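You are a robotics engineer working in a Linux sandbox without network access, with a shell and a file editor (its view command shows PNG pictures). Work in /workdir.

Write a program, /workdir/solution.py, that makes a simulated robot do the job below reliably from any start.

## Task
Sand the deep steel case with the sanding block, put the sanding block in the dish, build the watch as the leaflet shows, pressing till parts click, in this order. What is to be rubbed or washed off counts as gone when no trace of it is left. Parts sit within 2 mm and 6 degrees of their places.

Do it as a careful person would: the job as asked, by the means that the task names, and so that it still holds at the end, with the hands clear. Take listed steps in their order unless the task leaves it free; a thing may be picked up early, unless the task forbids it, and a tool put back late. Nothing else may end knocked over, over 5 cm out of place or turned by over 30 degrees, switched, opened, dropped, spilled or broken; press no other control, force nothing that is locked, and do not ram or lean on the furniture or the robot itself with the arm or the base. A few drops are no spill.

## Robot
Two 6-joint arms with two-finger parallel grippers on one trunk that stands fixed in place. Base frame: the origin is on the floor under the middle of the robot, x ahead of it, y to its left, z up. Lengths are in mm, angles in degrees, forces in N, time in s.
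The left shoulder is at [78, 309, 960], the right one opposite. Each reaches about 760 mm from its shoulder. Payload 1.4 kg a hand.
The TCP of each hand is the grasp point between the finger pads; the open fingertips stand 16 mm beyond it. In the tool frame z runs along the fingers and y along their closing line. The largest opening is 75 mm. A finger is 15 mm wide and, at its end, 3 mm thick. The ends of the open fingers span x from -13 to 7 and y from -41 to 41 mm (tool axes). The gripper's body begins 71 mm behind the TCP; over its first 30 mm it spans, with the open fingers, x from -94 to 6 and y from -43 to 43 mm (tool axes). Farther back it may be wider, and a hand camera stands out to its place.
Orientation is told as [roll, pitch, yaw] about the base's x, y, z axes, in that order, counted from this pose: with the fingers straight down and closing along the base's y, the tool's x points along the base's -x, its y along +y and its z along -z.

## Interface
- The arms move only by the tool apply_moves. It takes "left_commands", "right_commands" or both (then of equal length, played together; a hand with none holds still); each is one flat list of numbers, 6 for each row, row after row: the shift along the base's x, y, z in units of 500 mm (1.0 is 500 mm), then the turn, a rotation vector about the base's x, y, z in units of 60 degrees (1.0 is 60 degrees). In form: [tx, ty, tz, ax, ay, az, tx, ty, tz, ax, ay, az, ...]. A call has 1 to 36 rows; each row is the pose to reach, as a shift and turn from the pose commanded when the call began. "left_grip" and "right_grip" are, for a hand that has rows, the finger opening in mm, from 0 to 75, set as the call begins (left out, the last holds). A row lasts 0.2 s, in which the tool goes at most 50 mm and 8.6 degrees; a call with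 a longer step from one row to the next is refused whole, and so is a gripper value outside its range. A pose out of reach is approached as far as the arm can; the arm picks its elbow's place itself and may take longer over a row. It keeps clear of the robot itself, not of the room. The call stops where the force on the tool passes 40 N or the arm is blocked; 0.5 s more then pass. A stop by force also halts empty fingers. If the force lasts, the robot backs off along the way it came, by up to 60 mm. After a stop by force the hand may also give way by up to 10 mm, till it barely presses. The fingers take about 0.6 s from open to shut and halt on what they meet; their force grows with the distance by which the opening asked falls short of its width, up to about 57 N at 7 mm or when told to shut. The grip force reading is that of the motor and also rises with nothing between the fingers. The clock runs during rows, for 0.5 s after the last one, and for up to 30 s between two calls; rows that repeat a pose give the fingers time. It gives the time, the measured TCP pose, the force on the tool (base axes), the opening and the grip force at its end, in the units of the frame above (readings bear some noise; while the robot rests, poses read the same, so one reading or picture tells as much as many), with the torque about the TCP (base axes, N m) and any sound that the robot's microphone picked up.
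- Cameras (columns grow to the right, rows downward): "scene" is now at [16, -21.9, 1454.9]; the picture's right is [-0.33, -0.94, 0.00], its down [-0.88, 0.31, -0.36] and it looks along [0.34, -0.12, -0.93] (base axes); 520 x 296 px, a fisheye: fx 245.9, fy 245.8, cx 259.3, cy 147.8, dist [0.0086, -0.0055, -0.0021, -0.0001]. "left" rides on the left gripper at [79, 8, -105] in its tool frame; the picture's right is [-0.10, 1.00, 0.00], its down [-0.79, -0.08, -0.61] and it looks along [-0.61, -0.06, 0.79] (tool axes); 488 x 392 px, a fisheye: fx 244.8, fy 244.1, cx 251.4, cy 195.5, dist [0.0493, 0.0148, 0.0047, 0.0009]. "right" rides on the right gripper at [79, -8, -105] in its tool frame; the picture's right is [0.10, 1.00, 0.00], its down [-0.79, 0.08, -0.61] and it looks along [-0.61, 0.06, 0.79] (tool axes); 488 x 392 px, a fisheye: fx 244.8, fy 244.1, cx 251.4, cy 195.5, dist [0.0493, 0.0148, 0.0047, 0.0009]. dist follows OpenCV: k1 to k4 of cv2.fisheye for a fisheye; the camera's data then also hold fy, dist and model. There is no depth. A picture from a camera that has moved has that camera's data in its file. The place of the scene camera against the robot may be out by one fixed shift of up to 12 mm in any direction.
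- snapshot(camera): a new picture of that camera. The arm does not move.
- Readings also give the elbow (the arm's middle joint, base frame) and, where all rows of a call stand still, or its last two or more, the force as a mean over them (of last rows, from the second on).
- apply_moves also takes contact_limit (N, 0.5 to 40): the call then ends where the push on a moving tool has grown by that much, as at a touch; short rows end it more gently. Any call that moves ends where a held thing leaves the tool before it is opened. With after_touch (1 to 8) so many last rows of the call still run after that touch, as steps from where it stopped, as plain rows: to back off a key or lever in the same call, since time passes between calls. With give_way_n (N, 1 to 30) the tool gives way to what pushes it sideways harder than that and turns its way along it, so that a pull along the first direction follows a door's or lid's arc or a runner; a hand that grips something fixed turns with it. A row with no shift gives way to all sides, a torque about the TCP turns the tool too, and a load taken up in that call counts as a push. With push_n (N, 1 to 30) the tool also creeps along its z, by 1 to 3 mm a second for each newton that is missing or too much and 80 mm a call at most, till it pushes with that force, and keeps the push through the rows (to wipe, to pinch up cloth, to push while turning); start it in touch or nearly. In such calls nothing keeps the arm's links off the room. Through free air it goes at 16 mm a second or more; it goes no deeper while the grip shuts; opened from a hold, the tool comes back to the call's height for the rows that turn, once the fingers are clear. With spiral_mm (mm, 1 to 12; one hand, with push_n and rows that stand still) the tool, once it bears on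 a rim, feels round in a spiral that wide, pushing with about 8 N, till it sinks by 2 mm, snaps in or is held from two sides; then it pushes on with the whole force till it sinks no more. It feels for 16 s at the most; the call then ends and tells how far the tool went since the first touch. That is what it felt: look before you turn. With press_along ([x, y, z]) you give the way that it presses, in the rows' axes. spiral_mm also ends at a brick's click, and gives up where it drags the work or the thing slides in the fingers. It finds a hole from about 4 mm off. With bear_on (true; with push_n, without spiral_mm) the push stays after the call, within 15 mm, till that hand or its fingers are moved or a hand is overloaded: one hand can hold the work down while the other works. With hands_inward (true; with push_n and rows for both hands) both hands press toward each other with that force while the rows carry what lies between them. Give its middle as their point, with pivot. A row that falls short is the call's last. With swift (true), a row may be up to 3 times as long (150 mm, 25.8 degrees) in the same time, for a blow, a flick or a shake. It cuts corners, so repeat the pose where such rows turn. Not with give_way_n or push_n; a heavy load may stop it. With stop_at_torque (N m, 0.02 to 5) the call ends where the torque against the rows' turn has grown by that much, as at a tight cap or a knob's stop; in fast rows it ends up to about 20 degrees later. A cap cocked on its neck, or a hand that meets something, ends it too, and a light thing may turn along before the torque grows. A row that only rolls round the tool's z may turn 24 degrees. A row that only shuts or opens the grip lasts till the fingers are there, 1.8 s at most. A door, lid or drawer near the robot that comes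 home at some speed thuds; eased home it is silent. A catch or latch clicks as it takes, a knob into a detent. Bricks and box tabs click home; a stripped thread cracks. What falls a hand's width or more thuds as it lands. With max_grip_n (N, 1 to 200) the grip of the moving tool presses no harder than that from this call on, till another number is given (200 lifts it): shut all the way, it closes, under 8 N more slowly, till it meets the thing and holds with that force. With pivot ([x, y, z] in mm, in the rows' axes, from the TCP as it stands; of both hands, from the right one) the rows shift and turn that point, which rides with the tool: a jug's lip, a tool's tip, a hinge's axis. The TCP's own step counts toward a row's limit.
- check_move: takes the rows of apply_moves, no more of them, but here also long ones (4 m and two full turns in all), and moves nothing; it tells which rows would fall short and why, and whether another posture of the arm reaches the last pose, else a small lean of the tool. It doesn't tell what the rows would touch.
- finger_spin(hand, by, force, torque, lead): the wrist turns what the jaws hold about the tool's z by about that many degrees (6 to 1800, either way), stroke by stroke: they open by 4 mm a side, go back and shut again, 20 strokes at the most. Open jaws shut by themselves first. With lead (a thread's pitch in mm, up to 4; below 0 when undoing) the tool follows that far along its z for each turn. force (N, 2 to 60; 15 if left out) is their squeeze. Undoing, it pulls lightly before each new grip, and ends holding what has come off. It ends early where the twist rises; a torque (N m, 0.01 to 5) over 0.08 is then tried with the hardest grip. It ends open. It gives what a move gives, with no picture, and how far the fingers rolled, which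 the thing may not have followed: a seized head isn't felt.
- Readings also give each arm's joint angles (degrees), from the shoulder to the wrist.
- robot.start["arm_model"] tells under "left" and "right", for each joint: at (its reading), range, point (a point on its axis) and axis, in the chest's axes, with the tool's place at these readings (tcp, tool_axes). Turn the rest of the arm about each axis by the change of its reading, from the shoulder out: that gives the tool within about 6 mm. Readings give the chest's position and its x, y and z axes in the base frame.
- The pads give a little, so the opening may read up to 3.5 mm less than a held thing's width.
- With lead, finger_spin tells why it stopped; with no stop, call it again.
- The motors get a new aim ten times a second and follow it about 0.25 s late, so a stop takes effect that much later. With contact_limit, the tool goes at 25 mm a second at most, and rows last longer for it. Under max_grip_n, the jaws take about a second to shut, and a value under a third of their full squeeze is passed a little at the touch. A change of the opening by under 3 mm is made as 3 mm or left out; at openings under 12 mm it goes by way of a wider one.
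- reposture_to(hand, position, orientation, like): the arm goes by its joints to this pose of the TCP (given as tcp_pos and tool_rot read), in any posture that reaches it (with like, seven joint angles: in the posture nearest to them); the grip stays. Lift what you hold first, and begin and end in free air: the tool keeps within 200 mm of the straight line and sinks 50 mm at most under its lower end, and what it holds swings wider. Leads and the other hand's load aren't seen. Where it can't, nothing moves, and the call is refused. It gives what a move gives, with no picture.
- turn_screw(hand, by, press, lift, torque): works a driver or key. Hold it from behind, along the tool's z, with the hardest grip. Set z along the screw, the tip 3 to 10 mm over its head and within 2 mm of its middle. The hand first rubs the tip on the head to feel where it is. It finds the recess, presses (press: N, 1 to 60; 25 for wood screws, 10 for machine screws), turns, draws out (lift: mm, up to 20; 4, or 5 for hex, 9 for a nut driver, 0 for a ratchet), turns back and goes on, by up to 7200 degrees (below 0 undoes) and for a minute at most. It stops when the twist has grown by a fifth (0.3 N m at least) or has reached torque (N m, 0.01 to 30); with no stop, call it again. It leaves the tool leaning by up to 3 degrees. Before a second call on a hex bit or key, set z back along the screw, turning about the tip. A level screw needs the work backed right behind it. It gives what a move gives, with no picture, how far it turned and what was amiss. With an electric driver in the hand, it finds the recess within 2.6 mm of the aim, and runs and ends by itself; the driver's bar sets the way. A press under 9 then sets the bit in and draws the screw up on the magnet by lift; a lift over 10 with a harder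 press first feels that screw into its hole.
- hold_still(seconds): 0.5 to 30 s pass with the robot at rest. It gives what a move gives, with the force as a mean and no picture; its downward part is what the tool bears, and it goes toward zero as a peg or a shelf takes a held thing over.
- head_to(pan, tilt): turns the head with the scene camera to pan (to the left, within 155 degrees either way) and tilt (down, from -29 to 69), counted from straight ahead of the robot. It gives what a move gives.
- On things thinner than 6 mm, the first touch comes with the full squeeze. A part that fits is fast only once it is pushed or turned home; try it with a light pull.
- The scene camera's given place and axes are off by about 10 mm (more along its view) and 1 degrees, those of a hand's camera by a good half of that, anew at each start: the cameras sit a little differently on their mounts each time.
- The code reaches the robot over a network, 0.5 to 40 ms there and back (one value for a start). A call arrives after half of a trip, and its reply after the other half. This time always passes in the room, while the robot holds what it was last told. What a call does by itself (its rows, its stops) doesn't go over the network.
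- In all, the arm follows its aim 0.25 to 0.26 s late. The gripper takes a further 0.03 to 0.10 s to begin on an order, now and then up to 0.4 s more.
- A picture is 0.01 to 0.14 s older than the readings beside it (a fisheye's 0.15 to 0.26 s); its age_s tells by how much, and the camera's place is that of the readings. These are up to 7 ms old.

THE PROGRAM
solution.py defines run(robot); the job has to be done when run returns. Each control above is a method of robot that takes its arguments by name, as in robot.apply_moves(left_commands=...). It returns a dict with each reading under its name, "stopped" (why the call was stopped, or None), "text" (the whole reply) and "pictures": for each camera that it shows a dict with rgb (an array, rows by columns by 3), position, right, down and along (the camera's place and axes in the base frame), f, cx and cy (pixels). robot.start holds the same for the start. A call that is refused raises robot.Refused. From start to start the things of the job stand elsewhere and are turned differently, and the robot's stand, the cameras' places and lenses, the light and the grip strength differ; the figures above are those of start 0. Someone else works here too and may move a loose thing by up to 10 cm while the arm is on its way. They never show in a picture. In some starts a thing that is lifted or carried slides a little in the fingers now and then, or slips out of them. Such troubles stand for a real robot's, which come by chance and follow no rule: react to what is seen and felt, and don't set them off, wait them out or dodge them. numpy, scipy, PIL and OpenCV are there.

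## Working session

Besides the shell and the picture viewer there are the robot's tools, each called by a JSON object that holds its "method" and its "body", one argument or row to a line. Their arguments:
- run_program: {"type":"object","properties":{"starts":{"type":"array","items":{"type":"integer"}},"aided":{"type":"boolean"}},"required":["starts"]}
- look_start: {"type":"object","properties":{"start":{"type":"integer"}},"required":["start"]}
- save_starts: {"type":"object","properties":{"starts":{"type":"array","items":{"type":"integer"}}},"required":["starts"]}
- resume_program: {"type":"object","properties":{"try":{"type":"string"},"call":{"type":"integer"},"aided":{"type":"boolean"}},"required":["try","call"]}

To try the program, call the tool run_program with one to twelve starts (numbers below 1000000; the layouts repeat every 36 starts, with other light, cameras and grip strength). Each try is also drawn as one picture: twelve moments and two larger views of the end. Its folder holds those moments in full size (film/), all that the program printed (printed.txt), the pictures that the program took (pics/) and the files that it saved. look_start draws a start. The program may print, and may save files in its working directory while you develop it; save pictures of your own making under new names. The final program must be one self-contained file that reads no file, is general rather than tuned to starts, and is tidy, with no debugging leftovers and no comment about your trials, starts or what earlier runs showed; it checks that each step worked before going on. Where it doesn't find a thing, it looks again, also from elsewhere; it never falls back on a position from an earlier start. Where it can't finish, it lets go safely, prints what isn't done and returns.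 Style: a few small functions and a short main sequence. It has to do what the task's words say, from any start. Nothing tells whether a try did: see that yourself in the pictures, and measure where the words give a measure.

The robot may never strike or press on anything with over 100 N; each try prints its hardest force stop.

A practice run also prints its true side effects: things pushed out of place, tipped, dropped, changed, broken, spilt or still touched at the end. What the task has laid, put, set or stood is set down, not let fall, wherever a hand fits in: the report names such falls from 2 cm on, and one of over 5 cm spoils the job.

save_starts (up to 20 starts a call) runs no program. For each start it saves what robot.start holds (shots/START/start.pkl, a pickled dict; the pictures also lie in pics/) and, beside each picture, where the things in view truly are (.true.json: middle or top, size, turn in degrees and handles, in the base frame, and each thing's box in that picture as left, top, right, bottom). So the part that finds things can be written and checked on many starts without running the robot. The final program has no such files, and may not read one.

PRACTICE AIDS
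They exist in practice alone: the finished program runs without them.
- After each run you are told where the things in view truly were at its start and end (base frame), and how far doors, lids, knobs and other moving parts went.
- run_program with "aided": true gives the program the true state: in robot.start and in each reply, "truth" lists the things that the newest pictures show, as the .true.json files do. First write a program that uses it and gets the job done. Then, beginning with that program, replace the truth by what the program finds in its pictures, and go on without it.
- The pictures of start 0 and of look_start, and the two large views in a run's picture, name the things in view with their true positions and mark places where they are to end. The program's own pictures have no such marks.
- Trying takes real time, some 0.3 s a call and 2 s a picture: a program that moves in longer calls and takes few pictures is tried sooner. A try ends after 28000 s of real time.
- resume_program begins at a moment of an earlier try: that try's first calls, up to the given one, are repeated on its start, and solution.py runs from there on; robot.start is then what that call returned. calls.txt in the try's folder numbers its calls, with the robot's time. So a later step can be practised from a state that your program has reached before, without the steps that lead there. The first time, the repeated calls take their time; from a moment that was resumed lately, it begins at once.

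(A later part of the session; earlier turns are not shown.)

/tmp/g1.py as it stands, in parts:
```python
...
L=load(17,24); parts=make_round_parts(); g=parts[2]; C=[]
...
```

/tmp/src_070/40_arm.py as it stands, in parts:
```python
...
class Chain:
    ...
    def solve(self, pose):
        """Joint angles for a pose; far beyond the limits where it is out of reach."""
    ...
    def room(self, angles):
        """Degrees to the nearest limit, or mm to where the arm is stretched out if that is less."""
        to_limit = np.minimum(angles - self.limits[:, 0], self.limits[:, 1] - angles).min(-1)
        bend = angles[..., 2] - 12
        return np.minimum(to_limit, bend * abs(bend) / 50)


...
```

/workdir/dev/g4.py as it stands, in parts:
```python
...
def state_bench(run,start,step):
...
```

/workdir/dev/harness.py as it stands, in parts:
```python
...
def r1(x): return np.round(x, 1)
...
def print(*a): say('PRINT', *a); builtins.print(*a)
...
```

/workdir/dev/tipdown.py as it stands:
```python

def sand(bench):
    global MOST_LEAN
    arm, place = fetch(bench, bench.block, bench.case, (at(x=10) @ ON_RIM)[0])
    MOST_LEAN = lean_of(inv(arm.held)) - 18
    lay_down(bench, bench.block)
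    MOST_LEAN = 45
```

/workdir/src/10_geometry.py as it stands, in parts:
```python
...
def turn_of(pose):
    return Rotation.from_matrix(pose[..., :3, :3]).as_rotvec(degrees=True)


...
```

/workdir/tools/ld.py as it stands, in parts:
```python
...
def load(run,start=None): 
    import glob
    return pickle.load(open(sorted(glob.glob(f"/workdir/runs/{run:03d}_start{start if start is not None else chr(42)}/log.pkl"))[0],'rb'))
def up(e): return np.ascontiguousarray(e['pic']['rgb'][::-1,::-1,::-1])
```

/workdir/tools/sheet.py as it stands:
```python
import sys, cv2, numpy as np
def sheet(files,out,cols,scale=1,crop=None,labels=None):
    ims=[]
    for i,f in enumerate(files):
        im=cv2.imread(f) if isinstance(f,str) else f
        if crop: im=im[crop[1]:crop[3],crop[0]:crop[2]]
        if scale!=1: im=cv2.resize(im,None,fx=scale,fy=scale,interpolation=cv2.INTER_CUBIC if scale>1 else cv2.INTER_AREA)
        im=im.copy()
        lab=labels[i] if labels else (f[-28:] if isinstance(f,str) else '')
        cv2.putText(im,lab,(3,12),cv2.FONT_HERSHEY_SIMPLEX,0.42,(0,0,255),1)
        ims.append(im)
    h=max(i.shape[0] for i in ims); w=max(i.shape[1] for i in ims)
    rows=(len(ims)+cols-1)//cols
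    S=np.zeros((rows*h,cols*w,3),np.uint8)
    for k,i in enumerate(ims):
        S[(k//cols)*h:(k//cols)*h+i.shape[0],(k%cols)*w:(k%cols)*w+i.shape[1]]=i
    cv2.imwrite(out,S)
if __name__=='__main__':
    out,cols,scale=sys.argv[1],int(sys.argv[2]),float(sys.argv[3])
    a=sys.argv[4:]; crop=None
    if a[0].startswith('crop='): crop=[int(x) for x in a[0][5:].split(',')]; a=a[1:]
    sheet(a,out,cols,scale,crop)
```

{"method": "run_program", "body": {
  "starts": [357,369,338,342,365,348],
  "aided": true
}}

```text
start 357: the program ran to its end; ended at 1871 s after 1074 calls; force stops 0; side effects: none; picture: runs/073_start357/film.png
truly, at the start (base frame, mm): sanding block middle [287.0, -17.0, 751.0], turned 163.0 degrees; deep steel case middle [422.0, 50.0, 768.0], turned -90.0 degrees; dish top [430.0, -175.0, 744.0], turned -90.0 degrees; movement ring middle [357.0, 224.0, 759.0], turned -94.0 degrees; dial movement middle [352.0, 155.0, 760.0], turned -164.0 degrees; domed watch glass middle [302.0, 228.0, 759.0], turned -94.0 degrees; fluted bezel middle [297.0, 159.0, 760.0], turned -94.0 degrees; buckle strap middle [381.0, -145.0, 749.0], turned 90.0 degrees; tail strap middle [312.0, -162.0, 759.0], turned -95.0 degrees; watch parts board middle [327.0, 191.0, 749.0], turned -94.0 degrees; strap rest middle [290.0, -162.0, 748.0], turned -95.0 degrees; dish middle [430.0, -175.0, 747.0], turned -90.0 degrees; watch leaflet middle [620.0, -96.0, 873.0], turned -96.0 degrees; red tin middle [340.0, -395.0, 752.0], turned -80.0 degrees; strap carton middle [460.0, -400.0, 749.0], turned -6.0 degrees
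truly, at the end (base frame, mm): sanding block middle [435.0, -176.0, 755.0], turned -122.0 degrees; deep steel case middle [423.0, 50.0, 768.0], turned -90.0 degrees; dish top [437.0, -176.0, 744.0], turned -92.0 degrees; dial movement middle [421.0, 50.0, 768.0], turned -88.0 degrees; domed watch glass middle [421.0, 50.0, 774.0], turned 146.0 degrees; fluted bezel middle [421.0, 50.0, 775.0], turned -96.0 degrees; buckle strap middle [421.0, 117.0, 764.0], turned -91.0 degrees; tail strap middle [421.0, -31.0, 764.0], turned -89.0 degrees; red tin middle [340.0, -395.0, 752.0], turned -80.0 degrees; parcel box left front ear middle [319.0, -492.0, 741.0], turned to -0.0 degrees (shut 90.0, open 0.0); parcel box left side middle [411.0, -492.0, 741.0], turned to 0.0 degrees (shut 90.0, open 0.0); parcel box inner wall middle [272.0, -620.0, 741.0], turned to 0.0 degrees (shut 90.0, open 0.0); parcel box wall top middle [296.0, -620.0, 741.0], turned to -0.0 degrees (shut 90.0, open 0.0); strap carton middle [460.0, -400.0, 749.0], turned -6.0 degrees; parcel box front wall middle [321.0, -620.0, 741.0], turned to -0.0 degrees (shut 90.0, open 0.0); watch parts board middle [327.0, 191.0, 749.0], turned -94.0 degrees
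truly, parts that move: parcel box left front ear turns from 90 (shut) to 0 (open) degrees: -0 at the start, -0 to -0 on the way, -0 at the end; parcel box left side turns from 90 (shut) to 0 (open) degrees: 0 at the start, 0 to 0 on the way, 0 at the end; parcel box inner wall turns from 90 (shut) to 0 (open) degrees: 0 at the start, 0 to 0 on the way, 0 at the end; parcel box wall top turns from 90 (shut) to 0 (open) degrees: -0 at the start, -0 to -0 on the way, -0 at the end; parcel box front wall turns from 90 (shut) to 0 (open) degrees: -0 at the start, -0 to -0 on the way, -0 at the end; parcel box left back ear turns from 90 (shut) to 0 (open) degrees: 0 at the start, 0 to 0 on the way, 0 at the end
the fingers missed the buckle strap
the fingers missed the buckle strap
the fingers missed the buckle strap
the fingers missed the buckle strap
the fingers missed the buckle strap

start 369: the program ran to its end; ended at 1541 s after 849 calls; force stops 0; side effects: none; picture: runs/073_start369/film.png
truly, at the start (base frame, mm): sanding block middle [366.0, 153.0, 751.0], turned -59.0 degrees; deep steel case middle [472.0, 50.0, 768.0], turned -90.0 degrees; dish top [480.0, -175.0, 744.0], turned -90.0 degrees; movement ring middle [398.0, 317.0, 759.0], turned -75.0 degrees; dial movement middle [416.0, 250.0, 760.0], turned -145.0 degrees; domed watch glass middle [344.0, 303.0, 759.0], turned -75.0 degrees; fluted bezel middle [363.0, 235.0, 760.0], turned -75.0 degrees; buckle strap middle [427.0, -199.0, 742.0], turned 97.0 degrees; tail strap middle [362.0, -67.0, 759.0], turned -111.0 degrees; strap rest middle [341.0, -60.0, 748.0], turned -111.0 degrees; watch parts board middle [380.0, 276.0, 749.0], turned -75.0 degrees; dish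 middle [480.0, -175.0, 747.0], turned -90.0 degrees; watch leaflet middle [663.0, -36.0, 873.0], turned -94.0 degrees; red tin middle [390.0, -395.0, 752.0], turned -80.0 degrees
truly, at the end (base frame, mm): sanding block middle [482.0, -174.0, 755.0], turned 88.0 degrees; deep steel case middle [472.0, 51.0, 768.0], turned -89.0 degrees; dish top [480.0, -173.0, 744.0], turned -92.0 degrees; dial movement middle [470.0, 51.0, 768.0], turned -89.0 degrees; domed watch glass middle [470.0, 51.0, 774.0], turned -74.0 degrees; fluted bezel middle [470.0, 51.0, 775.0], turned -75.0 degrees; buckle strap middle [469.0, 118.0, 764.0], turned -89.0 degrees; tail strap middle [472.0, -30.0, 764.0], turned -89.0 degrees; red tin middle [390.0, -395.0, 752.0], turned -80.0 degrees; parcel box left front ear middle [369.0, -492.0, 741.0], turned to -0.0 degrees (shut 90.0, open 0.0); watch parts board middle [380.0, 276.0, 749.0], turned -75.0 degrees; parcel box inner wall middle [322.0, -620.0, 741.0], turned to 0.0 degrees (shut 90.0, open 0.0); parcel box left side middle [461.0, -492.0, 741.0], turned to 0.0 degrees (shut 90.0, open 0.0); parcel box wall top middle [346.0, -620.0, 741.0], turned to -0.0 degrees (shut 90.0, open 0.0); parcel box front wall middle [371.0, -620.0, 741.0], turned to -0.0 degrees (shut 90.0, open 0.0); strap carton middle [510.0, -400.0, 749.0], turned -6.0 degrees
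truly, parts that move: parcel box left front ear turns from 90 (shut) to 0 (open) degrees: -0 at the start, -0 to -0 on the way, -0 at the end; parcel box left side turns from 90 (shut) to 0 (open) degrees: 0 at the start, 0 to 0 on the way, 0 at the end; parcel box inner wall turns from 90 (shut) to 0 (open) degrees: 0 at the start, 0 to 0 on the way, 0 at the end; parcel box wall top turns from 90 (shut) to 0 (open) degrees: -0 at the start, -0 to -0 on the way, -0 at the end; parcel box front wall turns from 90 (shut) to 0 (open) degrees: -0 at the start, -0 to -0 on the way, -0 at the end; parcel box left back ear turns from 90 (shut) to 0 (open) degrees: 0 at the start, 0 to 0 on the way, 0 at the end; parcel box left lid wing turns from 90 (shut) to 0 (open) degrees: 0 at the start, 0 to 0 on the way, 0 at the end
the fingers missed the buckle strap
the fingers missed the buckle strap

start 338: the program ran to its end; ended at 1312 s after 762 calls; force stops 0; side effects: none; picture: runs/073_start338/film.png
truly, at the start (base frame, mm): sanding block middle [344.0, -4.0, 751.0], turned -68.0 degrees; deep steel case middle [472.0, 0.0, 768.0], turned -90.0 degrees; dish top [480.0, -225.0, 744.0], turned -90.0 degrees; movement ring middle [378.0, 211.0, 759.0], turned -90.0 degrees; dial movement middle [378.0, 141.0, 760.0], turned -160.0 degrees; domed watch glass middle [322.0, 211.0, 759.0], turned -90.0 degrees; fluted bezel middle [322.0, 141.0, 760.0], turned -90.0 degrees; buckle strap middle [435.0, -121.0, 748.0], turned -50.0 degrees; tail strap middle [366.0, -199.0, 759.0], turned -83.0 degrees; strap rest middle [344.0, -203.0, 748.0], turned -83.0 degrees; watch parts board middle [350.0, 176.0, 749.0], turned -90.0 degrees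; dish middle [480.0, -225.0, 747.0], turned -90.0 degrees; red tin middle [390.0, -445.0, 752.0], turned -80.0 degrees; watch leaflet middle [688.0, -94.0, 873.0], turned -83.0 degrees; strap carton middle [510.0, -450.0, 749.0], turned -6.0 degrees
truly, at the end (base frame, mm): sanding block middle [479.0, -226.0, 755.0], turned 30.0 degrees; deep steel case middle [472.0, 1.0, 768.0], turned -91.0 degrees; dish top [480.0, -225.0, 744.0], turned -90.0 degrees; dial movement middle [470.0, 1.0, 768.0], turned -92.0 degrees; domed watch glass middle [470.0, 1.0, 774.0], turned -1.0 degrees; fluted bezel middle [470.0, 1.0, 775.0], turned 118.0 degrees; buckle strap middle [472.0, 67.0, 764.0], turned -92.0 degrees; tail strap middle [469.0, -80.0, 764.0], turned -91.0 degrees; red tin middle [390.0, -445.0, 752.0], turned -80.0 degrees; parcel box left front ear middle [369.0, -542.0, 741.0], turned to -0.0 degrees (shut 90.0, open 0.0); strap rest middle [344.0, -203.0, 748.0], turned -83.0 degrees; parcel box left side middle [462.0, -542.0, 741.0], turned to 0.0 degrees (shut 90.0, open 0.0); strap carton middle [510.0, -450.0, 749.0], turned -6.0 degrees; parcel box inner wall middle [322.0, -670.0, 741.0], turned to 0.0 degrees (shut 90.0, open 0.0); watch parts board middle [350.0, 176.0, 749.0], turned -90.0 degrees; parcel box wall top middle [346.0, -670.0, 741.0], turned to -0.0 degrees (shut 90.0, open 0.0)
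truly, parts that move: parcel box left front ear turns from 90 (shut) to 0 (open) degrees: -0 at the start, -0 to -0 on the way, -0 at the end; parcel box left side turns from 90 (shut) to 0 (open) degrees: 0 at the start, 0 to 0 on the way, 0 at the end; parcel box inner wall turns from 90 (shut) to 0 (open) degrees: 0 at the start, 0 to 0 on the way, 0 at the end; parcel box wall top turns from 90 (shut) to 0 (open) degrees: -0 at the start, -0 to -0 on the way, -0 at the end; parcel box front wall turns from 90 (shut) to 0 (open) degrees: -0 at the start, -0 to -0 on the way, -0 at the end; parcel box left back ear turns from 90 (shut) to 0 (open) degrees: 0 at the start, 0 to 0 on the way, 0 at the end
the fingers missed the buckle strap
the fingers missed the buckle strap

start 342: the program ran to its end; ended at 1865 s after 964 calls; force stops 1, the hardest at 40 N; side effects: none; picture: runs/073_start342/film.png
truly, at the start (base frame, mm): sanding block middle [348.0, -130.0, 751.0], turned -142.0 degrees; deep steel case middle [472.0, -50.0, 768.0], turned -90.0 degrees; dish top [480.0, -275.0, 744.0], turned -90.0 degrees; movement ring middle [397.0, 113.0, 759.0], turned -114.0 degrees; dial movement middle [370.0, 49.0, 760.0], turned 176.0 degrees; domed watch glass middle [346.0, 136.0, 759.0], turned -114.0 degrees; fluted bezel middle [318.0, 72.0, 760.0], turned -114.0 degrees; buckle strap middle [303.0, -244.0, 742.0], turned 73.0 degrees; tail strap middle [371.0, -293.0, 759.0], turned -107.0 degrees; watch parts board middle [358.0, 93.0, 749.0], turned -114.0 degrees; strap rest middle [349.0, -288.0, 748.0], turned -107.0 degrees; dish middle [480.0, -275.0, 747.0], turned -90.0 degrees; watch leaflet middle [671.0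, -88.0, 873.0], turned -89.0 degrees; red tin middle [390.0, -495.0, 752.0], turned -80.0 degrees
truly, at the end (base frame, mm): sanding block middle [489.0, -276.0, 755.0], turned -144.0 degrees; deep steel case middle [472.0, -50.0, 768.0], turned -89.0 degrees; dish top [493.0, -277.0, 744.0], turned -82.0 degrees; dial movement middle [469.0, -50.0, 768.0], turned -89.0 degrees; domed watch glass middle [469.0, -50.0, 774.0], turned -113.0 degrees; fluted bezel middle [469.0, -50.0, 775.0], turned -114.0 degrees; buckle strap middle [468.0, 16.0, 764.0], turned -88.0 degrees; tail strap middle [471.0, -131.0, 764.0], turned -89.0 degrees; red tin middle [390.0, -495.0, 752.0], turned -80.0 degrees; strap rest middle [386.0, -326.0, 748.0], turned -123.0 degrees; parcel box left front ear middle [369.0, -592.0, 741.0], turned to -0.0 degrees (shut 90.0, open 0.0); strap carton middle [510.0, -500.0, 749.0], turned -6.0 degrees; parcel box left side middle [462.0, -592.0, 741.0], turned to 0.0 degrees (shut 90.0, open 0.0); dish middle [493.0, -277.0, 747.0], turned -82.0 degrees; parcel box inner wall middle [322.0, -720.0, 741.0], turned to 0.0 degrees (shut 90.0, open 0.0); parcel box wall top middle [346.0, -720.0, 741.0], turned to -0.0 degrees (shut 90.0, open 0.0)
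truly, parts that move: parcel box left front ear turns from 90 (shut) to 0 (open) degrees: -0 at the start, -0 to -0 on the way, -0 at the end; parcel box left side turns from 90 (shut) to 0 (open) degrees: 0 at the start, 0 to 0 on the way, 0 at the end; parcel box inner wall turns from 90 (shut) to 0 (open) degrees: 0 at the start, 0 to 0 on the way, 0 at the end; parcel box left back ear turns from 90 (shut) to 0 (open) degrees: 0 at the start, 0 to 0 on the way, 0 at the end; parcel box front wall turns from 90 (shut) to 0 (open) degrees: -0 at the start, -0 to -0 on the way, -0 at the end; parcel box wall top turns from 90 (shut) to 0 (open) degrees: -0 at the start, -0 to -0 on the way, -0 at the end; parcel box left lid wing turns from 90 (shut) to 0 (open) degrees: 0 at the start, 0 to 0 on the way, 0 at the end
the fingers missed the buckle strap
the fingers missed the buckle strap
the fingers missed the buckle strap
the fingers missed the buckle strap
the fingers missed the buckle strap

start 365: the program ran to its end; ended at 1556 s after 854 calls; force stops 0; side effects: none; picture: runs/073_start365/film.png
truly, at the start (base frame, mm): sanding block middle [347.0, -32.0, 751.0], turned -97.0 degrees; deep steel case middle [422.0, -50.0, 768.0], turned -90.0 degrees; dish top [420.0, -249.0, 744.0], turned 4.0 degrees; movement ring middle [406.0, 166.0, 759.0], turned -76.0 degrees; dial movement middle [423.0, 98.0, 760.0], turned -146.0 degrees; domed watch glass middle [352.0, 153.0, 759.0], turned -76.0 degrees; fluted bezel middle [369.0, 85.0, 760.0], turned -76.0 degrees; buckle strap middle [247.0, -89.0, 742.0], turned 179.0 degrees; tail strap middle [312.0, -166.0, 759.0], turned -94.0 degrees; strap rest middle [290.0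, -166.0, 748.0], turned -94.0 degrees; dish middle [420.0, -249.0, 747.0], turned 4.0 degrees; watch leaflet middle [643.0, -121.0, 873.0], turned -80.0 degrees; red tin middle [340.0, -495.0, 752.0], turned -80.0 degrees; strap carton middle [460.0, -500.0, 749.0], turned -6.0 degrees; watch parts board middle [387.0, 125.0, 749.0], turned -76.0 degrees
truly, at the end (base frame, mm): sanding block middle [421.0, -250.0, 755.0], turned -86.0 degrees; deep steel case middle [422.0, -50.0, 768.0], turned -89.0 degrees; dish top [420.0, -249.0, 744.0], turned 4.0 degrees; dial movement middle [419.0, -50.0, 768.0], turned -89.0 degrees; domed watch glass middle [419.0, -50.0, 774.0], turned -15.0 degrees; fluted bezel middle [419.0, -50.0, 775.0], turned -75.0 degrees; buckle strap middle [419.0, 17.0, 764.0], turned -90.0 degrees; tail strap middle [420.0, -131.0, 764.0], turned -89.0 degrees; red tin middle [340.0, -495.0, 752.0], turned -80.0 degrees; parcel box left front ear middle [318.0, -592.0, 741.0], turned to -0.0 degrees (shut 90.0, open 0.0); strap carton middle [460.0, -500.0, 749.0], turned -6.0 degrees; parcel box left side middle [411.0, -592.0, 741.0], turned to 0.0 degrees (shut 90.0, open 0.0); dish middle [420.0, -249.0, 747.0], turned 4.0 degrees; strap rest middle [292.0, -180.0, 748.0], turned -90.0 degrees; parcel box inner wall middle [271.0, -720.0, 741.0], turned to 0.0 degrees (shut 90.0, open 0.0); parcel box left back ear middle [501.0, -592.0, 741.0], turned to 0.0 degrees (shut 90.0, open 0.0)
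truly, parts that move: parcel box left front ear turns from 90 (shut) to 0 (open) degrees: -0 at the start, -0 to -0 on the way, -0 at the end; parcel box left side turns from 90 (shut) to 0 (open) degrees: 0 at the start, 0 to 0 on the way, 0 at the end; parcel box left back ear turns from 90 (shut) to 0 (open) degrees: 0 at the start, 0 to 0 on the way, 0 at the end; parcel box inner wall turns from 90 (shut) to 0 (open) degrees: 0 at the start, 0 to 0 on the way, 0 at the end
the fingers missed the buckle strap
the fingers missed the buckle strap
the fingers missed the buckle strap
the left arm was stopped

start 348: the program ran to its end; ended at 2364 s after 1384 calls; force stops 0; side effects: none; picture: runs/073_start348/film.png
truly, at the start (base frame, mm): sanding block middle [349.0, 115.0, 751.0], turned -127.0 degrees; deep steel case middle [472.0, 100.0, 768.0], turned -90.0 degrees; dish top [480.0, -125.0, 744.0], turned -90.0 degrees; movement ring middle [416.0, 302.0, 759.0], turned -120.0 degrees; dial movement middle [381.0, 241.0, 760.0], turned 170.0 degrees; domed watch glass middle [367.0, 330.0, 759.0], turned -120.0 degrees; fluted bezel middle [332.0, 269.0, 760.0], turned -120.0 degrees; buckle strap middle [321.0, -181.0, 742.0], turned 14.0 degrees; tail strap middle [347.0, -25.0, 759.0], turned -92.0 degrees; strap rest middle [325.0, -25.0, 748.0], turned -92.0 degrees; watch parts board middle [374.0, 285.0, 749.0], turned -120.0 degrees; dish middle [480.0, -125.0, 747.0], turned -90.0 degrees; red tin middle [390.0, -345.0, 752.0], turned -80.0 degrees; watch leaflet middle [655.0, 77.0, 873.0], turned -94.0 degrees; strap carton middle [510.0, -350.0, 749.0], turned -6.0 degrees
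truly, at the end (base frame, mm): sanding block middle [480.0, -124.0, 755.0], turned -180.0 degrees; deep steel case middle [472.0, 99.0, 768.0], turned -90.0 degrees; dish top [480.0, -125.0, 744.0], turned -90.0 degrees; dial movement middle [470.0, 99.0, 768.0], turned -90.0 degrees; domed watch glass middle [470.0, 99.0, 774.0], turned -120.0 degrees; fluted bezel middle [470.0, 99.0, 775.0], turned -119.0 degrees; buckle strap middle [470.0, 166.0, 764.0], turned -90.0 degrees; tail strap middle [454.0, 17.0, 748.0], turned -90.0 degrees; parcel box left front ear middle [368.0, -442.0, 741.0], turned to -0.0 degrees (shut 90.0, open 0.0); red tin middle [390.0, -345.0, 752.0], turned -80.0 degrees; parcel box inner wall middle [321.0, -570.0, 741.0], turned to 0.0 degrees (shut 90.0, open 0.0); parcel box wall top middle [346.0, -570.0, 741.0], turned to -0.0 degrees (shut 90.0, open 0.0); watch parts board middle [374.0, 285.0, 749.0], turned -120.0 degrees; parcel box front wall middle [371.0, -570.0, 741.0], turned to -0.0 degrees (shut 90.0, open 0.0); parcel box left side middle [461.0, -442.0, 741.0], turned to 0.0 degrees (shut 90.0, open 0.0); strap carton middle [510.0, -350.0, 749.0], turned -6.0 degrees
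truly, parts that move: parcel box left front ear turns from 90 (shut) to 0 (open) degrees: -0 at the start, -0 to -0 on the way, -0 at the end; parcel box left side turns from 90 (shut) to 0 (open) degrees: 0 at the start, 0 to 0 on the way, 0 at the end; parcel box inner wall turns from 90 (shut) to 0 (open) degrees: 0 at the start, 0 to 0 on the way, 0 at the end; parcel box wall top turns from 90 (shut) to 0 (open) degrees: -0 at the start, -0 to -0 on the way, -0 at the end; parcel box front wall turns from 90 (shut) to 0 (open) degrees: -0 at the start, -0 to -0 on the way, -0 at the end; parcel box left back ear turns from 90 (shut) to 0 (open) degrees: 0 at the start, 0 to 0 on the way, 0 at the end; parcel box left lid wing turns from 90 (shut) to 0 (open) degrees: 0 at the start, 0 to 0 on the way, 0 at the end
the right arm does not get to its place
the right arm does not get to its place
the right arm does not get to its place
the right arm does not get to its place
the right arm does not get to its place
the right arm does not get to its place
the tail strap did not click
no hold on the tail strap serves
no hold on the tail strap serves
no hold on the tail strap serves
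no hold on the tail strap serves
no hold on the tail strap serves
no hold on the tail strap serves
no hold on the tail strap serves
no hold on the tail strap serves
12 tries have failed; not done: fitting the tail strap, making sure that the block is still in the dish, squaring the watch in its holder
```

```bash
cd /workdir && cp /tmp/clean_070.py solution.py; W=190 ./lg 73 348 'STEP 10' 150
```

```text
1118.2 STEP 10 @756
1118.2 > fit_strap tail strap @756
1118.2 > straighten @756
1123.9 look #106 left (22 1.3 60.2 y0 t14.0) holder 0.93 shift [0.5 0.6 0.6]
1123.9 case (0.1 -0.1 21.7 y0.2 t0.0) T[2 0 22..33 y-90 t0] E[0.1 -0.1 -0.4 0.2d]
1123.9 > take tail strap [0 3.5 3.5 7 7] [] @761
1123.9 route tail strap left tool (-119.9 -123 36.5 y-92.1 t7.9) lean 8 goal 0 cpu 0.3
1133.1 detect strap rest ok #107 0.86 q 0.96 next [] (-145.1 -126.3 1.9 y87.6 t0.7) T[-145 -125 0..17 y-92 t0] E[-0.3 -1.2 2.4 -0.4d]
1133.1 detect tail strap ok #107 0.69 q 0.44 next [] (-121.1 -69.5 18.5 y-92.4 t0.6) T[-123 -125 17..21 y-92 t0] E[-0.7 -1.2 1.9 -0.4d]
1133.1 look #107 left (-119.2 -123.4 45.6 y-91.4 t7.6) holder 1.00 shift [0.4 0.4 -0.1]
1133.1 detect tail strap any ok #107 0.69 q 0.45 next [0.47] (-121.1 -69.5 18.5 y-92.4 t0.6) T[-123 -125 17..21 y-92 t0] E[-0.7 -1.1 1.9 -0.4d]
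1133.1 route tail strap left tool (-123.6 -128.3 38.4 y-92.4 t8.6) lean 8 goal 0 cpu 0.3
1141.9 arrive [-0.8 0 0.3] F [0.1, 1.0, 0.2]
1143 detect strap rest ok #108 0.88 q 0.99 next [] (-145.9 -127 1.3 y87.7 t0.8) T[-145 -125 0..17 y-92 t0] E[-1 -1.9 1.8 -0.3d]
1143 detect tail strap ok #108 0.65 q 0.38 next [] (-121.8 -70.2 17.9 y-92.4 t0.6) T[-123 -125 17..21 y-92 t0] E[-1.4 -1.9 1.3 -0.4d]
1143 look #108 left (-124.4 -130.7 29.8 y-92.4 t8.9) holder 0.96 shift [0 0 0]
1148.7 arrive [0.2 0.2 -1] F [1.1, -0.9, 0.7]
1149.8 detect strap rest ok #109 0.87 q 1.00 next [] (-145.7 -127 1.5 y87.6 t0.9) T[-145 -125 0..17 y-92 t0] E[-0.8 -1.9 2 -0.4d]
1149.8 detect tail strap ok #109 0.60 q 0.40 next [] (-121.6 -70.3 17.9 y-92.4 t0.8) T[-123 -125 17..21 y-92 t0] E[-1.2 -2 1.5 -0.4d]
1149.8 look #109 left (-124.3 -131.2 21 y-92.7 t8.6) holder 0.90 shift [-0.1 0 0]
1153.5 grip 0 -> 19.8 drift [0.4 0.4 -0.2]
1156.2 detect strap rest ok #110 0.92 q 1.00 next [] (-145.7 -127.1 1.6 y87.6 t0.8) T[-145 -125 0..17 y-92 t0] E[-0.8 -2 2.1 -0.4d]
1156.2 look #110 left (-123.3 -136.9 33.2 y-92.8 t8.7) holder 0.91 shift [-0.1 -0.1 0.1] | load q 0.86 d [-0.8 -0.4 -0.1][0 0.1 0.2] at (-120.9 -75.5 30.3 y-92.5 t0.6) T[-122 -130 29..33 y-9
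1156.2 route tail strap left tool (-123.2 -134.5 49.1 y-92.8 t8.7) lean 8 goal 0 cpu 0.0
1156.2 > land left case (0 -24.4 7 y-90 t0.0) [0.50 1 2] @783
1165.3 look #111 left (0 -86.9 49.6 y-90.1 t7.9) holder 0.88 shift [-0.5 -0.1 -0.3] | load q 0.78 d [-0.1 0 0][0 0 -0] at (-0.4 -25.4 47.5 y-89.8 t0.3) T[0 -82 46..52 y-90 t1] E[-0.5 -0.1 0.
1170.4 arrive [-0.4 0.7 0.1] F [2.9, -1.4, 0.0]
1171.5 look #112 left (0 -88.9 37.9 y-89.7 t8.0) holder 0.88 shift [-0.3 -0.1 -0.3] | load q 0.79 d [0 0 0.1][0 -0.1 0.1] at (-0.9 -27.4 35.8 y-89.4 t0.2) T[0 -84 35..40 y-89 t1] E[-0.5 -0.1
1176.7 arrive [0.8 -0.2 0.3] F [1.5, -0.9, -0.1]
1181.6 arrive [-0.7 -0.5 0.2] F [-2.4, 1.9, -1.2]
1186.5 arrive [0.8 -0.3 0.8] F [2.8, -2.2, -0.1]
1187.6 look #113 left (1.4 -86.1 31.6 y-90.2 t8.3) holder 0.85 shift [0 -0.1 -0.1] | load q 0.81 d [-0.2 0 -0.1][0.1 -0.1 -0] at (1.1 -24.4 29.1 y-89.9 t0.4) T[1 -81 29..34 y-90 t0] E[0 -0.1
1193 arrive [0.9 -0.7 0.6] F [3.2, -1.5, 0.1]
1197.9 arrive [0.2 0.3 1] F [0.9, -0.8, -0.7]
1199 look #114 left (-0.1 -85.6 31.9 y-89.9 t7.7) holder 0.88 shift [-0.3 -0.1 0] | load q 0.79 d [0 0 0][0.1 0 0] at (-0.7 -23.9 30.1 y-89.5 t0.3) T[0 -81 29..35 y-90 t1] E[-0.5 0.4 -0.3 0.
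1204.2 arrive [1 -0.1 1.1] F [1.1, -1.3, -0.1]
1205.3 look #115 left (1.3 -86.1 32 y-90 t7.8) holder 0.86 shift [0.1 0 0.1] | load q 0.80 d [0.1 0 -0.1][0 0 -0] at (0.8 -24.5 29.9 y-89.7 t0.1) T[1 -81 29..35 y-90 t1] E[-0.1 -0.2 -0.4 0.3
1205.3 > let_go left @825
1207.1 grip 29 -> 28.8 drift [-0.1 -0.2 0.2]
1210.6 detect tail strap ok #116 0.61 q 0.69 next [] (-0.7 -25.7 21.9 y-88.6 t0.5) T[1 -81 23..28 y-89 t0] E[-0.5 -1.4 -0.9 0.4d]
1210.6 look #116 left (0 -85.1 50.4 y-90.1 t7.5) holder 0.87 shift [0.2 0.2 -0.2]
1210.6 > straighten @830
1222 look #117 left (19.1 -1.3 55.9 y-0.4 t13.6) holder 0.93 shift [-0.6 -0.7 0.1]
1222 case (-0.1 -0.2 21.7 y0.1 t0.0) T[2 0 22..33 y-90 t0] E[-0.1 -0.2 -0.4 0.1d]
1222 > line_up tail strap @835
1251.6 look #118 right (-0.6 -122.1 72.2 y-59.9 t2.0) holder 0.19 shift [0.1 -0.4 0.3]
1251.6 > search tail strap @845
1254.8 regain [0.1 -0.1 0.1] 3.2
1259.7 look #119 right (-23.3 -130.6 123.2 y-30.3 t8.1) holder 0.86 shift [2.8 2.1 0.1]
1259.7 detect parts board any NO #119 0.00 q 0.00 next [] (-95.1 185.6 -0.1 y60.1 t0.3) T[-96 185 0..19 y-120 t0] E[0.7 0.6 0.4 0.1d]
1259.7 detect strap rest any ok #119 0.72 q 1.00 next [0.68] (-144.6 -124.6 1.5 y87.9 t0.7) T[-145 -125 0..17 y-92 t0] E[0.2 0.5 2 -0.1d]
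1259.7 detect dish any ok #119 0.74 q 1.00 next [0.26] (10 -224.8 -2.1 y90.1 t0.5) T[10 -225 0..14 y-90 t0] E[-0.3 0.1 -1.9 0.1d]
1259.7 detect tail strap any ok #119 0.75 q 0.80 next [0.7] (2.5 -26.2 18.6 y-90.3 t5.2) T[1 -81 23..28 y-89 t0] E[0.6 -1.7 -1 -1.3d]
1259.7 > click_in tail strap 38 @850
1259.7 TR before case 2,0 y-90 t0 z22..33 | dial 0,-1 y-90 t0 z24..31 | glass 0,0 y-120 t0 z32..37 | bezel 0,0 y-119 t0 z31..38 | buckle 0,66 y-90 t0 z22..26 | tail 1,-81 y-89 t0 z23..28
1259.7 > press tail strap 38 @850
1267.1 regain [0.4 -0.1 -0.4] 7.4
1273.2 look #120 right (4.3 -23.2 49.2 y-6.8 t16.8) holder 0.91 shift [-2 -7.4 -0.5]
1279.1 arrive [2.1 0.8 7.1] F [-6.0, -5.1, 2.6]
1280.2 look #121 right (7.3 -15.4 49.3 y-6 t18.4) holder 0.92 shift [0 -1.2 0.8]
1285.8 arrive [3.2 2.5 13.3] F [-4.1, -3.9, 3.2]
1291.1 arrive [-4.4 -3.3 12.5] F [2.2, 0.2, 6.2]
1296.8 arrive [2.4 2.3 13.4] F [1.2, 0.2, 5.7]
1298 look #122 right (8.4 -12.7 49.1 y-5.8 t18.9) holder 0.86 shift [-0.1 -0.7 0.5]
1304.1 arrive [2.3 2.6 13.4] F [-7.8, -7.1, 4.3]
1309.8 arrive [2.1 3 13.5] F [-2.5, -2.4, 4.0]
1315.5 arrive [-4.3 -3.4 13.1] F [1.5, 0.2, 5.5]
1316.6 look #123 right (-1 -20.1 48.5 y-5.8 t16.8) holder 0.93 shift [-0.3 0.3 0.3]
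1322.7 arrive [2.6 2.8 14] F [-3.1, -2.7, 4.8]
1328.4 arrive [2.7 2.8 14] F [-3.7, -2.1, 4.5]
1334 arrive [1.9 2.3 14] F [2.6, 1.6, 5.2]
1335.2 look #124 right (5.4 -14 49.3 y-5.9 t18.3) holder 0.93 shift [-0.3 0.4 0.2]
1341.3 arrive [-4.4 -3.1 13.4] F [1.7, 0.4, 6.5]
1341.3 ! press Trouble('the right arm does not get to its place')
1341.3 ! click_in Trouble('the right arm does not get to its place')
1341.3 ! fit_strap Trouble('the right arm does not get to its place')
1341.3 PRINT the right arm does not get to its place
1341.3 > fit_strap tail strap @907
1341.3 > straighten @907
1371.2 look #125 left (21.8 1.5 60.9 y0.2 t14.1) holder 0.93 shift [0.4 0.9 0.4]
1371.2 case (0.3 -0.3 21.7 y-2.1 t0.0) T[3 -1 22..33 y-92 t0] E[-0.7 0.6 -0.4 -0.1d]
1371.2 > line_up tail strap @917
1400.9 look #126 right (-2.4 -122.1 73.7 y-59.9 t1.9) holder 0.23 shift [0.2 -0.5 0.6]
1400.9 > search tail strap @927
1404 regain [0.1 -0.3 0] 3.1
1409.2 look #127 right (-95.6 -55.9 123.8 y-29.7 t7.7) holder 0.90 shift [1.7 5.3 0.4]
1409.2 detect parts board any ok #127 0.64 q 1.00 next [0.63] (-97.6 186 -0.3 y60.6 t0.1) T[-96 185 0..19 y-120 t0] E[-1.7 0.9 0.2 0.6d]
1409.2 detect strap rest any ok #127 0.94 q 1.00 next [0.44] (-146.7 -128.3 0.4 y88.3 t1.4) T[-145 -125 0..17 y-92 t0] E[-2 -3.5 0.9 0.3d]
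1409.2 detect dish any ok #127 0.48 q 0.94 next [0.27] (9.5 -227.2 -1.2 y89.7 t0.6) T[10 -225 0..14 y-90 t0] E[-0.8 -2.2 -1 -0.3d]
1409.2 detect tail strap any ok #127 0.54 q 0.52 next [0.49] (-0.8 -26.4 25.6 y-92.2 t0.8) T[-1 -82 23..28 y-91 t0] E[-2.2 -1 2.8 -1.2d]
1409.2 > click_in tail strap 38 @932
1409.2 TR before case 3,-1 y-92 t0 z22..33 | dial 1,-1 y-92 t0 z24..31 | glass 0,-1 y-122 t0 z32..37 | bezel 0,-1 y-121 t0 z31..38 | buckle 3,66 y-92 t0 z22..26 | tail -1,-82 y-91 t0 z23..28
1409.2 > press tail strap 38 @932
1415.8 regain [0.2 0 -0.2] 6.6
1422.3 look #128 right (-2.2 -18.1 49.1 y3 t20.1) holder 0.81 shift [-3.2 -4.2 -3.7]
1428.1 arrive [1 1.2 6.6] F [-2.8, -2.2, 1.2]
1429.2 look #129 right (3.2 -14.9 48.9 y3.9 t21.2) holder 0.93 shift [1 -1.5 0.4]
1435.1 arrive [2.1 2 12.4] F [-2.4, -2.1, 4.4]
1440.8 arrive [1.9 2.2 12.5] F [-2.2, -3.3, 3.7]
1446.5 arrive [2.3 2.1 12.2] F [-3.9, -3.6, 4.0]
1447.6 look #130 right (2.5 -14.3 48.6 y4.1 t22.0) holder 0.94 shift [0.3 -0.4 0.6]
1453.7 arrive [3.3 1.5 12.6] F [-1.4, -3.0, 4.2]
1459.5 arrive [2.8 2.4 12.9] F [-2.7, -2.5, 3.8]
1465.2 arrive [2.8 2.3 12.8] F [-0.7, -0.6, 3.9]
1466.4 look #131 right (2.1 -14.6 48.7 y4 t21.9) holder 0.92 shift [0.1 -0.2 0.2]
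1472.4 arrive [3 2.1 12.9] F [-2.9, -2.5, 4.4]
1478.1 arrive [2.5 2.4 12.8] F [-2.6, -2.2, 4.0]
1483.8 arrive [3.2 2.6 13] F [-2.8, -3.2, 3.1]
1484.9 look #132 right (2.3 -14 48.9 y4 t22.1) holder 0.97 shift [-0.1 0.1 0.1]
1491 arrive [2.1 2 13.2] F [-3.0, -2.0, 3.9]
1491 ! press Trouble('the right arm does not get to its place')
1491 ! click_in Trouble('the right arm does not get to its place')
1491 ! fit_strap Trouble('the right arm does not get to its place')
1491 PRINT the right arm does not get to its place
1491 > fit_strap tail strap @989
1491 > straighten @989
1519.7 look #133 left (22.2 1.6 60.5 y-0.3 t14.0) holder 0.92 shift [0.4 0.7 0.2]
1519.7 case (0.6 0.1 21.7 y-1 t0.0) T[3 0 22..33 y-90 t0] E[-0.4 0.1 -0.4 -1.0d]
1519.7 > line_up tail strap @999
1550.1 look #134 right (-0.9 -121.5 69.9 y-60 t1.9) holder 0.16 shift [0.3 -0.4 -0.1]
1550.1 > search tail strap @1009
1553.1 regain [0.2 -0.2 -0.1] 3.0
1558.6 look #135 right (23.9 -190.5 123.9 y-29.7 t7.2) holder 0.74 shift [-0.3 7.9 -0.1]
1558.6 detect parts board any NO #135 0.00 q 0.00 next [] (-97.6 186 -0.3 y60.6 t0.1) T[-96 185 0..19 y-120 t0] E[-1.7 0.9 0.2 0.6d]
1558.6 detect strap rest any NO #135 0.00 q 0.00 next [] (-146.7 -128.3 0.4 y88.3 t1.4) T[-145 -125 0..17 y-92 t0] E[-2 -3.5 0.9 0.3d]
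1558.6 detect dish any ok #135 0.86 q 1.00 next [] (9.7 -226.8 -1.5 y90.2 t1.3) T[10 -225 0..14 y-90 t0] E[-0.6 -1.9 -1.3 0.2d]
1558.6 detect tail strap any ok #135 0.83 q 0.74 next [0.63] (-0.7 -27.9 29.5 y-88.8 t1.5) T[2 -81 23..28 y-89 t0] E[-1.8 -3.6 4.9 0.2d]
1558.6 > align tail strap @1014
1565.4 regain [0.1 0.3 -0.7] 6.8
1575.7 look #136 right (-0.5 -113.5 48.6 y88.4 t7.8) holder 0.30 shift [0.3 -0.4 0]
1580.8 arrive [-0.7 0.2 -0.7] F [0.2, 0.7, -0.3]
1582 look #137 right (-2.1 -111.9 29.5 y89.2 t8.2) holder 0.20 shift [0 0 0.1]
1588.2 arrive [0 0.3 -0.5] F [2.8, 2.6, 0.3]
1589.3 look #138 right (-1.4 -111.9 22.6 y88.9 t8.0) holder 0.24 shift [0 0 0]
1591.8 grip 22 -> 28.3 drift [-1.1 -0.3 -0.4]
1593.2 grip 34 -> 34.4 drift [-0.4 0.1 0]
1608.2 look #139 right (-10 -119 68.7 y-59.6 t1.8) holder 0.26 shift [-0.2 0 -0.4]
1608.2 > click_in tail strap 38 @1041
1610.6 regain [0.1 0.3 0.1] 2.4
1638.8 look #140 left (-0.7 0.9 166.1 y0.1 t13.8) holder 0.87 shift [0.1 0.3 0.2]
1638.8 detect tail strap any ok #140 0.64 q 0.74 next [0.61] (1.6 -25.6 21.7 y-87.1 t0.1) T[4 -81 23..28 y-87 t0] E[0.3 -1.3 -1.5 -0.1d]
1638.8 < click_in False
1638.8 > straighten @1051
1644.2 regain [0.4 0.6 0.7] 5.4
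1648.7 look #141 left (21.5 -2.2 62.1 y0.1 t14.0) holder 0.91 shift [-0.8 -1.1 0.3]
1648.7 case (0.7 -0.2 21.7 y-0.7 t0.0) T[3 0 22..33 y-90 t0] E[-0.3 -0.3 -0.4 -0.7d]
1648.7 > line_up tail strap @1056
1650.7 regain [-0.1 -0.2 0.5] 2.0
1679.2 look #142 right (1 -122.4 71 y-59.9 t1.9) holder 0.18 shift [0.1 -0.4 -0.5]
1679.2 > search tail strap @1066
```

```bash
cd /workdir && cat > dev/z1.py <<'E'
__name__='x'; exec(open('/workdir/dev/g4.py').read())
b=state_bench(73,348,10); L=load(73,348); a=b.arms[1]
print(a.chain.limits.T)
for k in (119,120,121,122,123,124,128,129):
    e=L[k]; print(k,e['side'],'read',r1(e['read'][:3,3]),'aim-read',r1((e['aim']-e['read'])[:3,3]),r1(turn_of(e['aim']@inv(e['read']))),'ang',r1(e['angles']),'aim ang',r1(a.chain.solve(e['aim'])),'room',r1(a.chain.room(e['angles'])))
    print('   err',r1(e['errors']))
E
python3 dev/z1.py; cat tools/ld.py; W=190 ./lg 73 348 '1679.2 > search' 110 1 'detect parts\|detect dish\|detect strap rest\|regain'
```

```text
[[-148.  -88.    2.  -88.    2. -118.]
 [ 173.  118.  175.   88.  178.  118.]]
119 right read [453.3 -29.5 869.6] aim-read [0.5 0.6 0.2] [ 0.1 -0.1  0.1] ang [31.6 48.4 60.3 65.4 95.6 67.1] aim ang [31.6 48.5 60.1 65.4 95.5 67. ] room 22.6
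   err [ 1.2 -2.9  2.   2.6  1.2 -4.   4.6  2.3  5. ]
120 right read [482.8  79.8 799.5] aim-read [-0.9  0.3  0. ] [0.  0.1 0.1] ang [36.6 68.  42.1 50.8 83.2 50.2] aim ang [36.6 67.9 42.3 50.7 83.1 50.2] room 18.2
   err [ 1.3 -2.9  2.   1.8  1.5 -4.2  4.5  2.9  5.1]
121 right read [485.7  88.5 799.5] aim-read [-2.9 -1.2 -9.6] [-0.8  0.6  0. ] ang [36.9 69.2 40.1 50.1 82.5 50. ] aim ang [37.1 70.1 40.2 50.1 82.9 50. ] room 15.8
   err [ 1.1 -2.5  1.7  2.6  1.8 -4.   2.5 -1.1  7. ]
122 right read [486.9  91.7 799. ] aim-read [ -2.3  -1.3 -19.2] [-1.2  0.6  0. ] ang [37.  70.  38.8 50.3 82.2 50. ] aim ang [37.2 72.1 38.7 49.5 82.8 50. ] room 14.3
   err [ 1.1 -2.6  1.5  2.6  1.9 -3.9  1.3 -2.2  6.4]
123 right read [478.1  84.6 797.5] aim-read [  4.7   3.5 -18.2] [ 0.3 -1.1 -0.1] ang [37.  69.  40.7 51.6 82.4 49.7] aim ang [37.2 70.7 41.5 48.  83.  49.8] room 16.5
   err [ 1.  -2.6  1.4  2.7  1.9 -4.   0.8 -2.8  6.1]
124 right read [484.5  90.  798.5] aim-read [ -4.3  -4.2 -21.6] [-1.   1.3  0.2] ang [37.2 69.5 39.8 50.3 82.9 50.3] aim ang [37.1 70.9 41.5 48.8 82.8 50. ] room 15.5
   err [ 1.1 -2.7  1.4  2.7  1.8 -4.   0.7 -2.8  6.1]
128 right read [476.4  85.6 800. ] aim-read [ 0.6 -0.3 -0.5] [-0.  -0.  -0.1] ang [38.2 63.8 50.3 43.4 84.4 43. ] aim ang [38.1 63.9 50.2 43.4 84.5 43. ] room 29.3
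   err [ 1.3 -2.6  1.1  1.7  1.6 -4.5 -0.3 -2.2  6.5]
129 right read [480.8  89.7 799.8] aim-read [ -2.4  -0.6 -10. ] [-0.6  0.4  0.1] ang [38.  64.9 48.7 43.  83.5 42.1] aim ang [38.1 65.7 49.2 42.4 83.7 42.1] room 26.9
   err [ 1.1 -2.1  1.2  2.1  1.9 -4.3 -1.7 -2.8  8.2]
import pickle,cv2,numpy as np,sys
sys.path.insert(0,'/workdir/tools'); sys.path.insert(0,'/workdir/dev')
from sheet import sheet
def load(run,start=None): 
    import glob
    return pickle.load(open(sorted(glob.glob(f"/workdir/runs/{run:03d}_start{start if start is not None else chr(42)}/log.pkl"))[0],'rb'))
def up(e): return np.ascontiguousarray(e['pic']['rgb'][::-1,::-1,::-1])tail: invalid number of lines: ‘+’
```

```bash
cd /workdir && ls runs/073_start348/film; cat > dev/z2.py <<'E'
import sys; sys.path.insert(0,'/workdir/tools')
from ld import *
run,st,cols,scale=int(sys.argv[1]),int(sys.argv[2]),int(sys.argv[3]),float(sys.argv[4]); L=load(run,st); K=list(map(int,sys.argv[5:]))
sheet([(255*(up(L[k])/255.)**.8).astype(np.uint8) for k in K],'/workdir/v/a.png',cols,scale,labels=[str(k) for k in K])
E
python3 dev/z2.py 73 348 3 1.3 118 120 122 124 129 132; grep -rhn "joints allow" runs/0[0-2]*/log.txt | head -3 | cut -c1-400
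```

```text
00_0s.png
01_68s.png
02_162s.png
03_236s.png
04_360s.png
05_548s.png
06_839s.png
07_1090s.png
08_1341s.png
09_1573s.png
10_1939s.png
11_2364s.png
```

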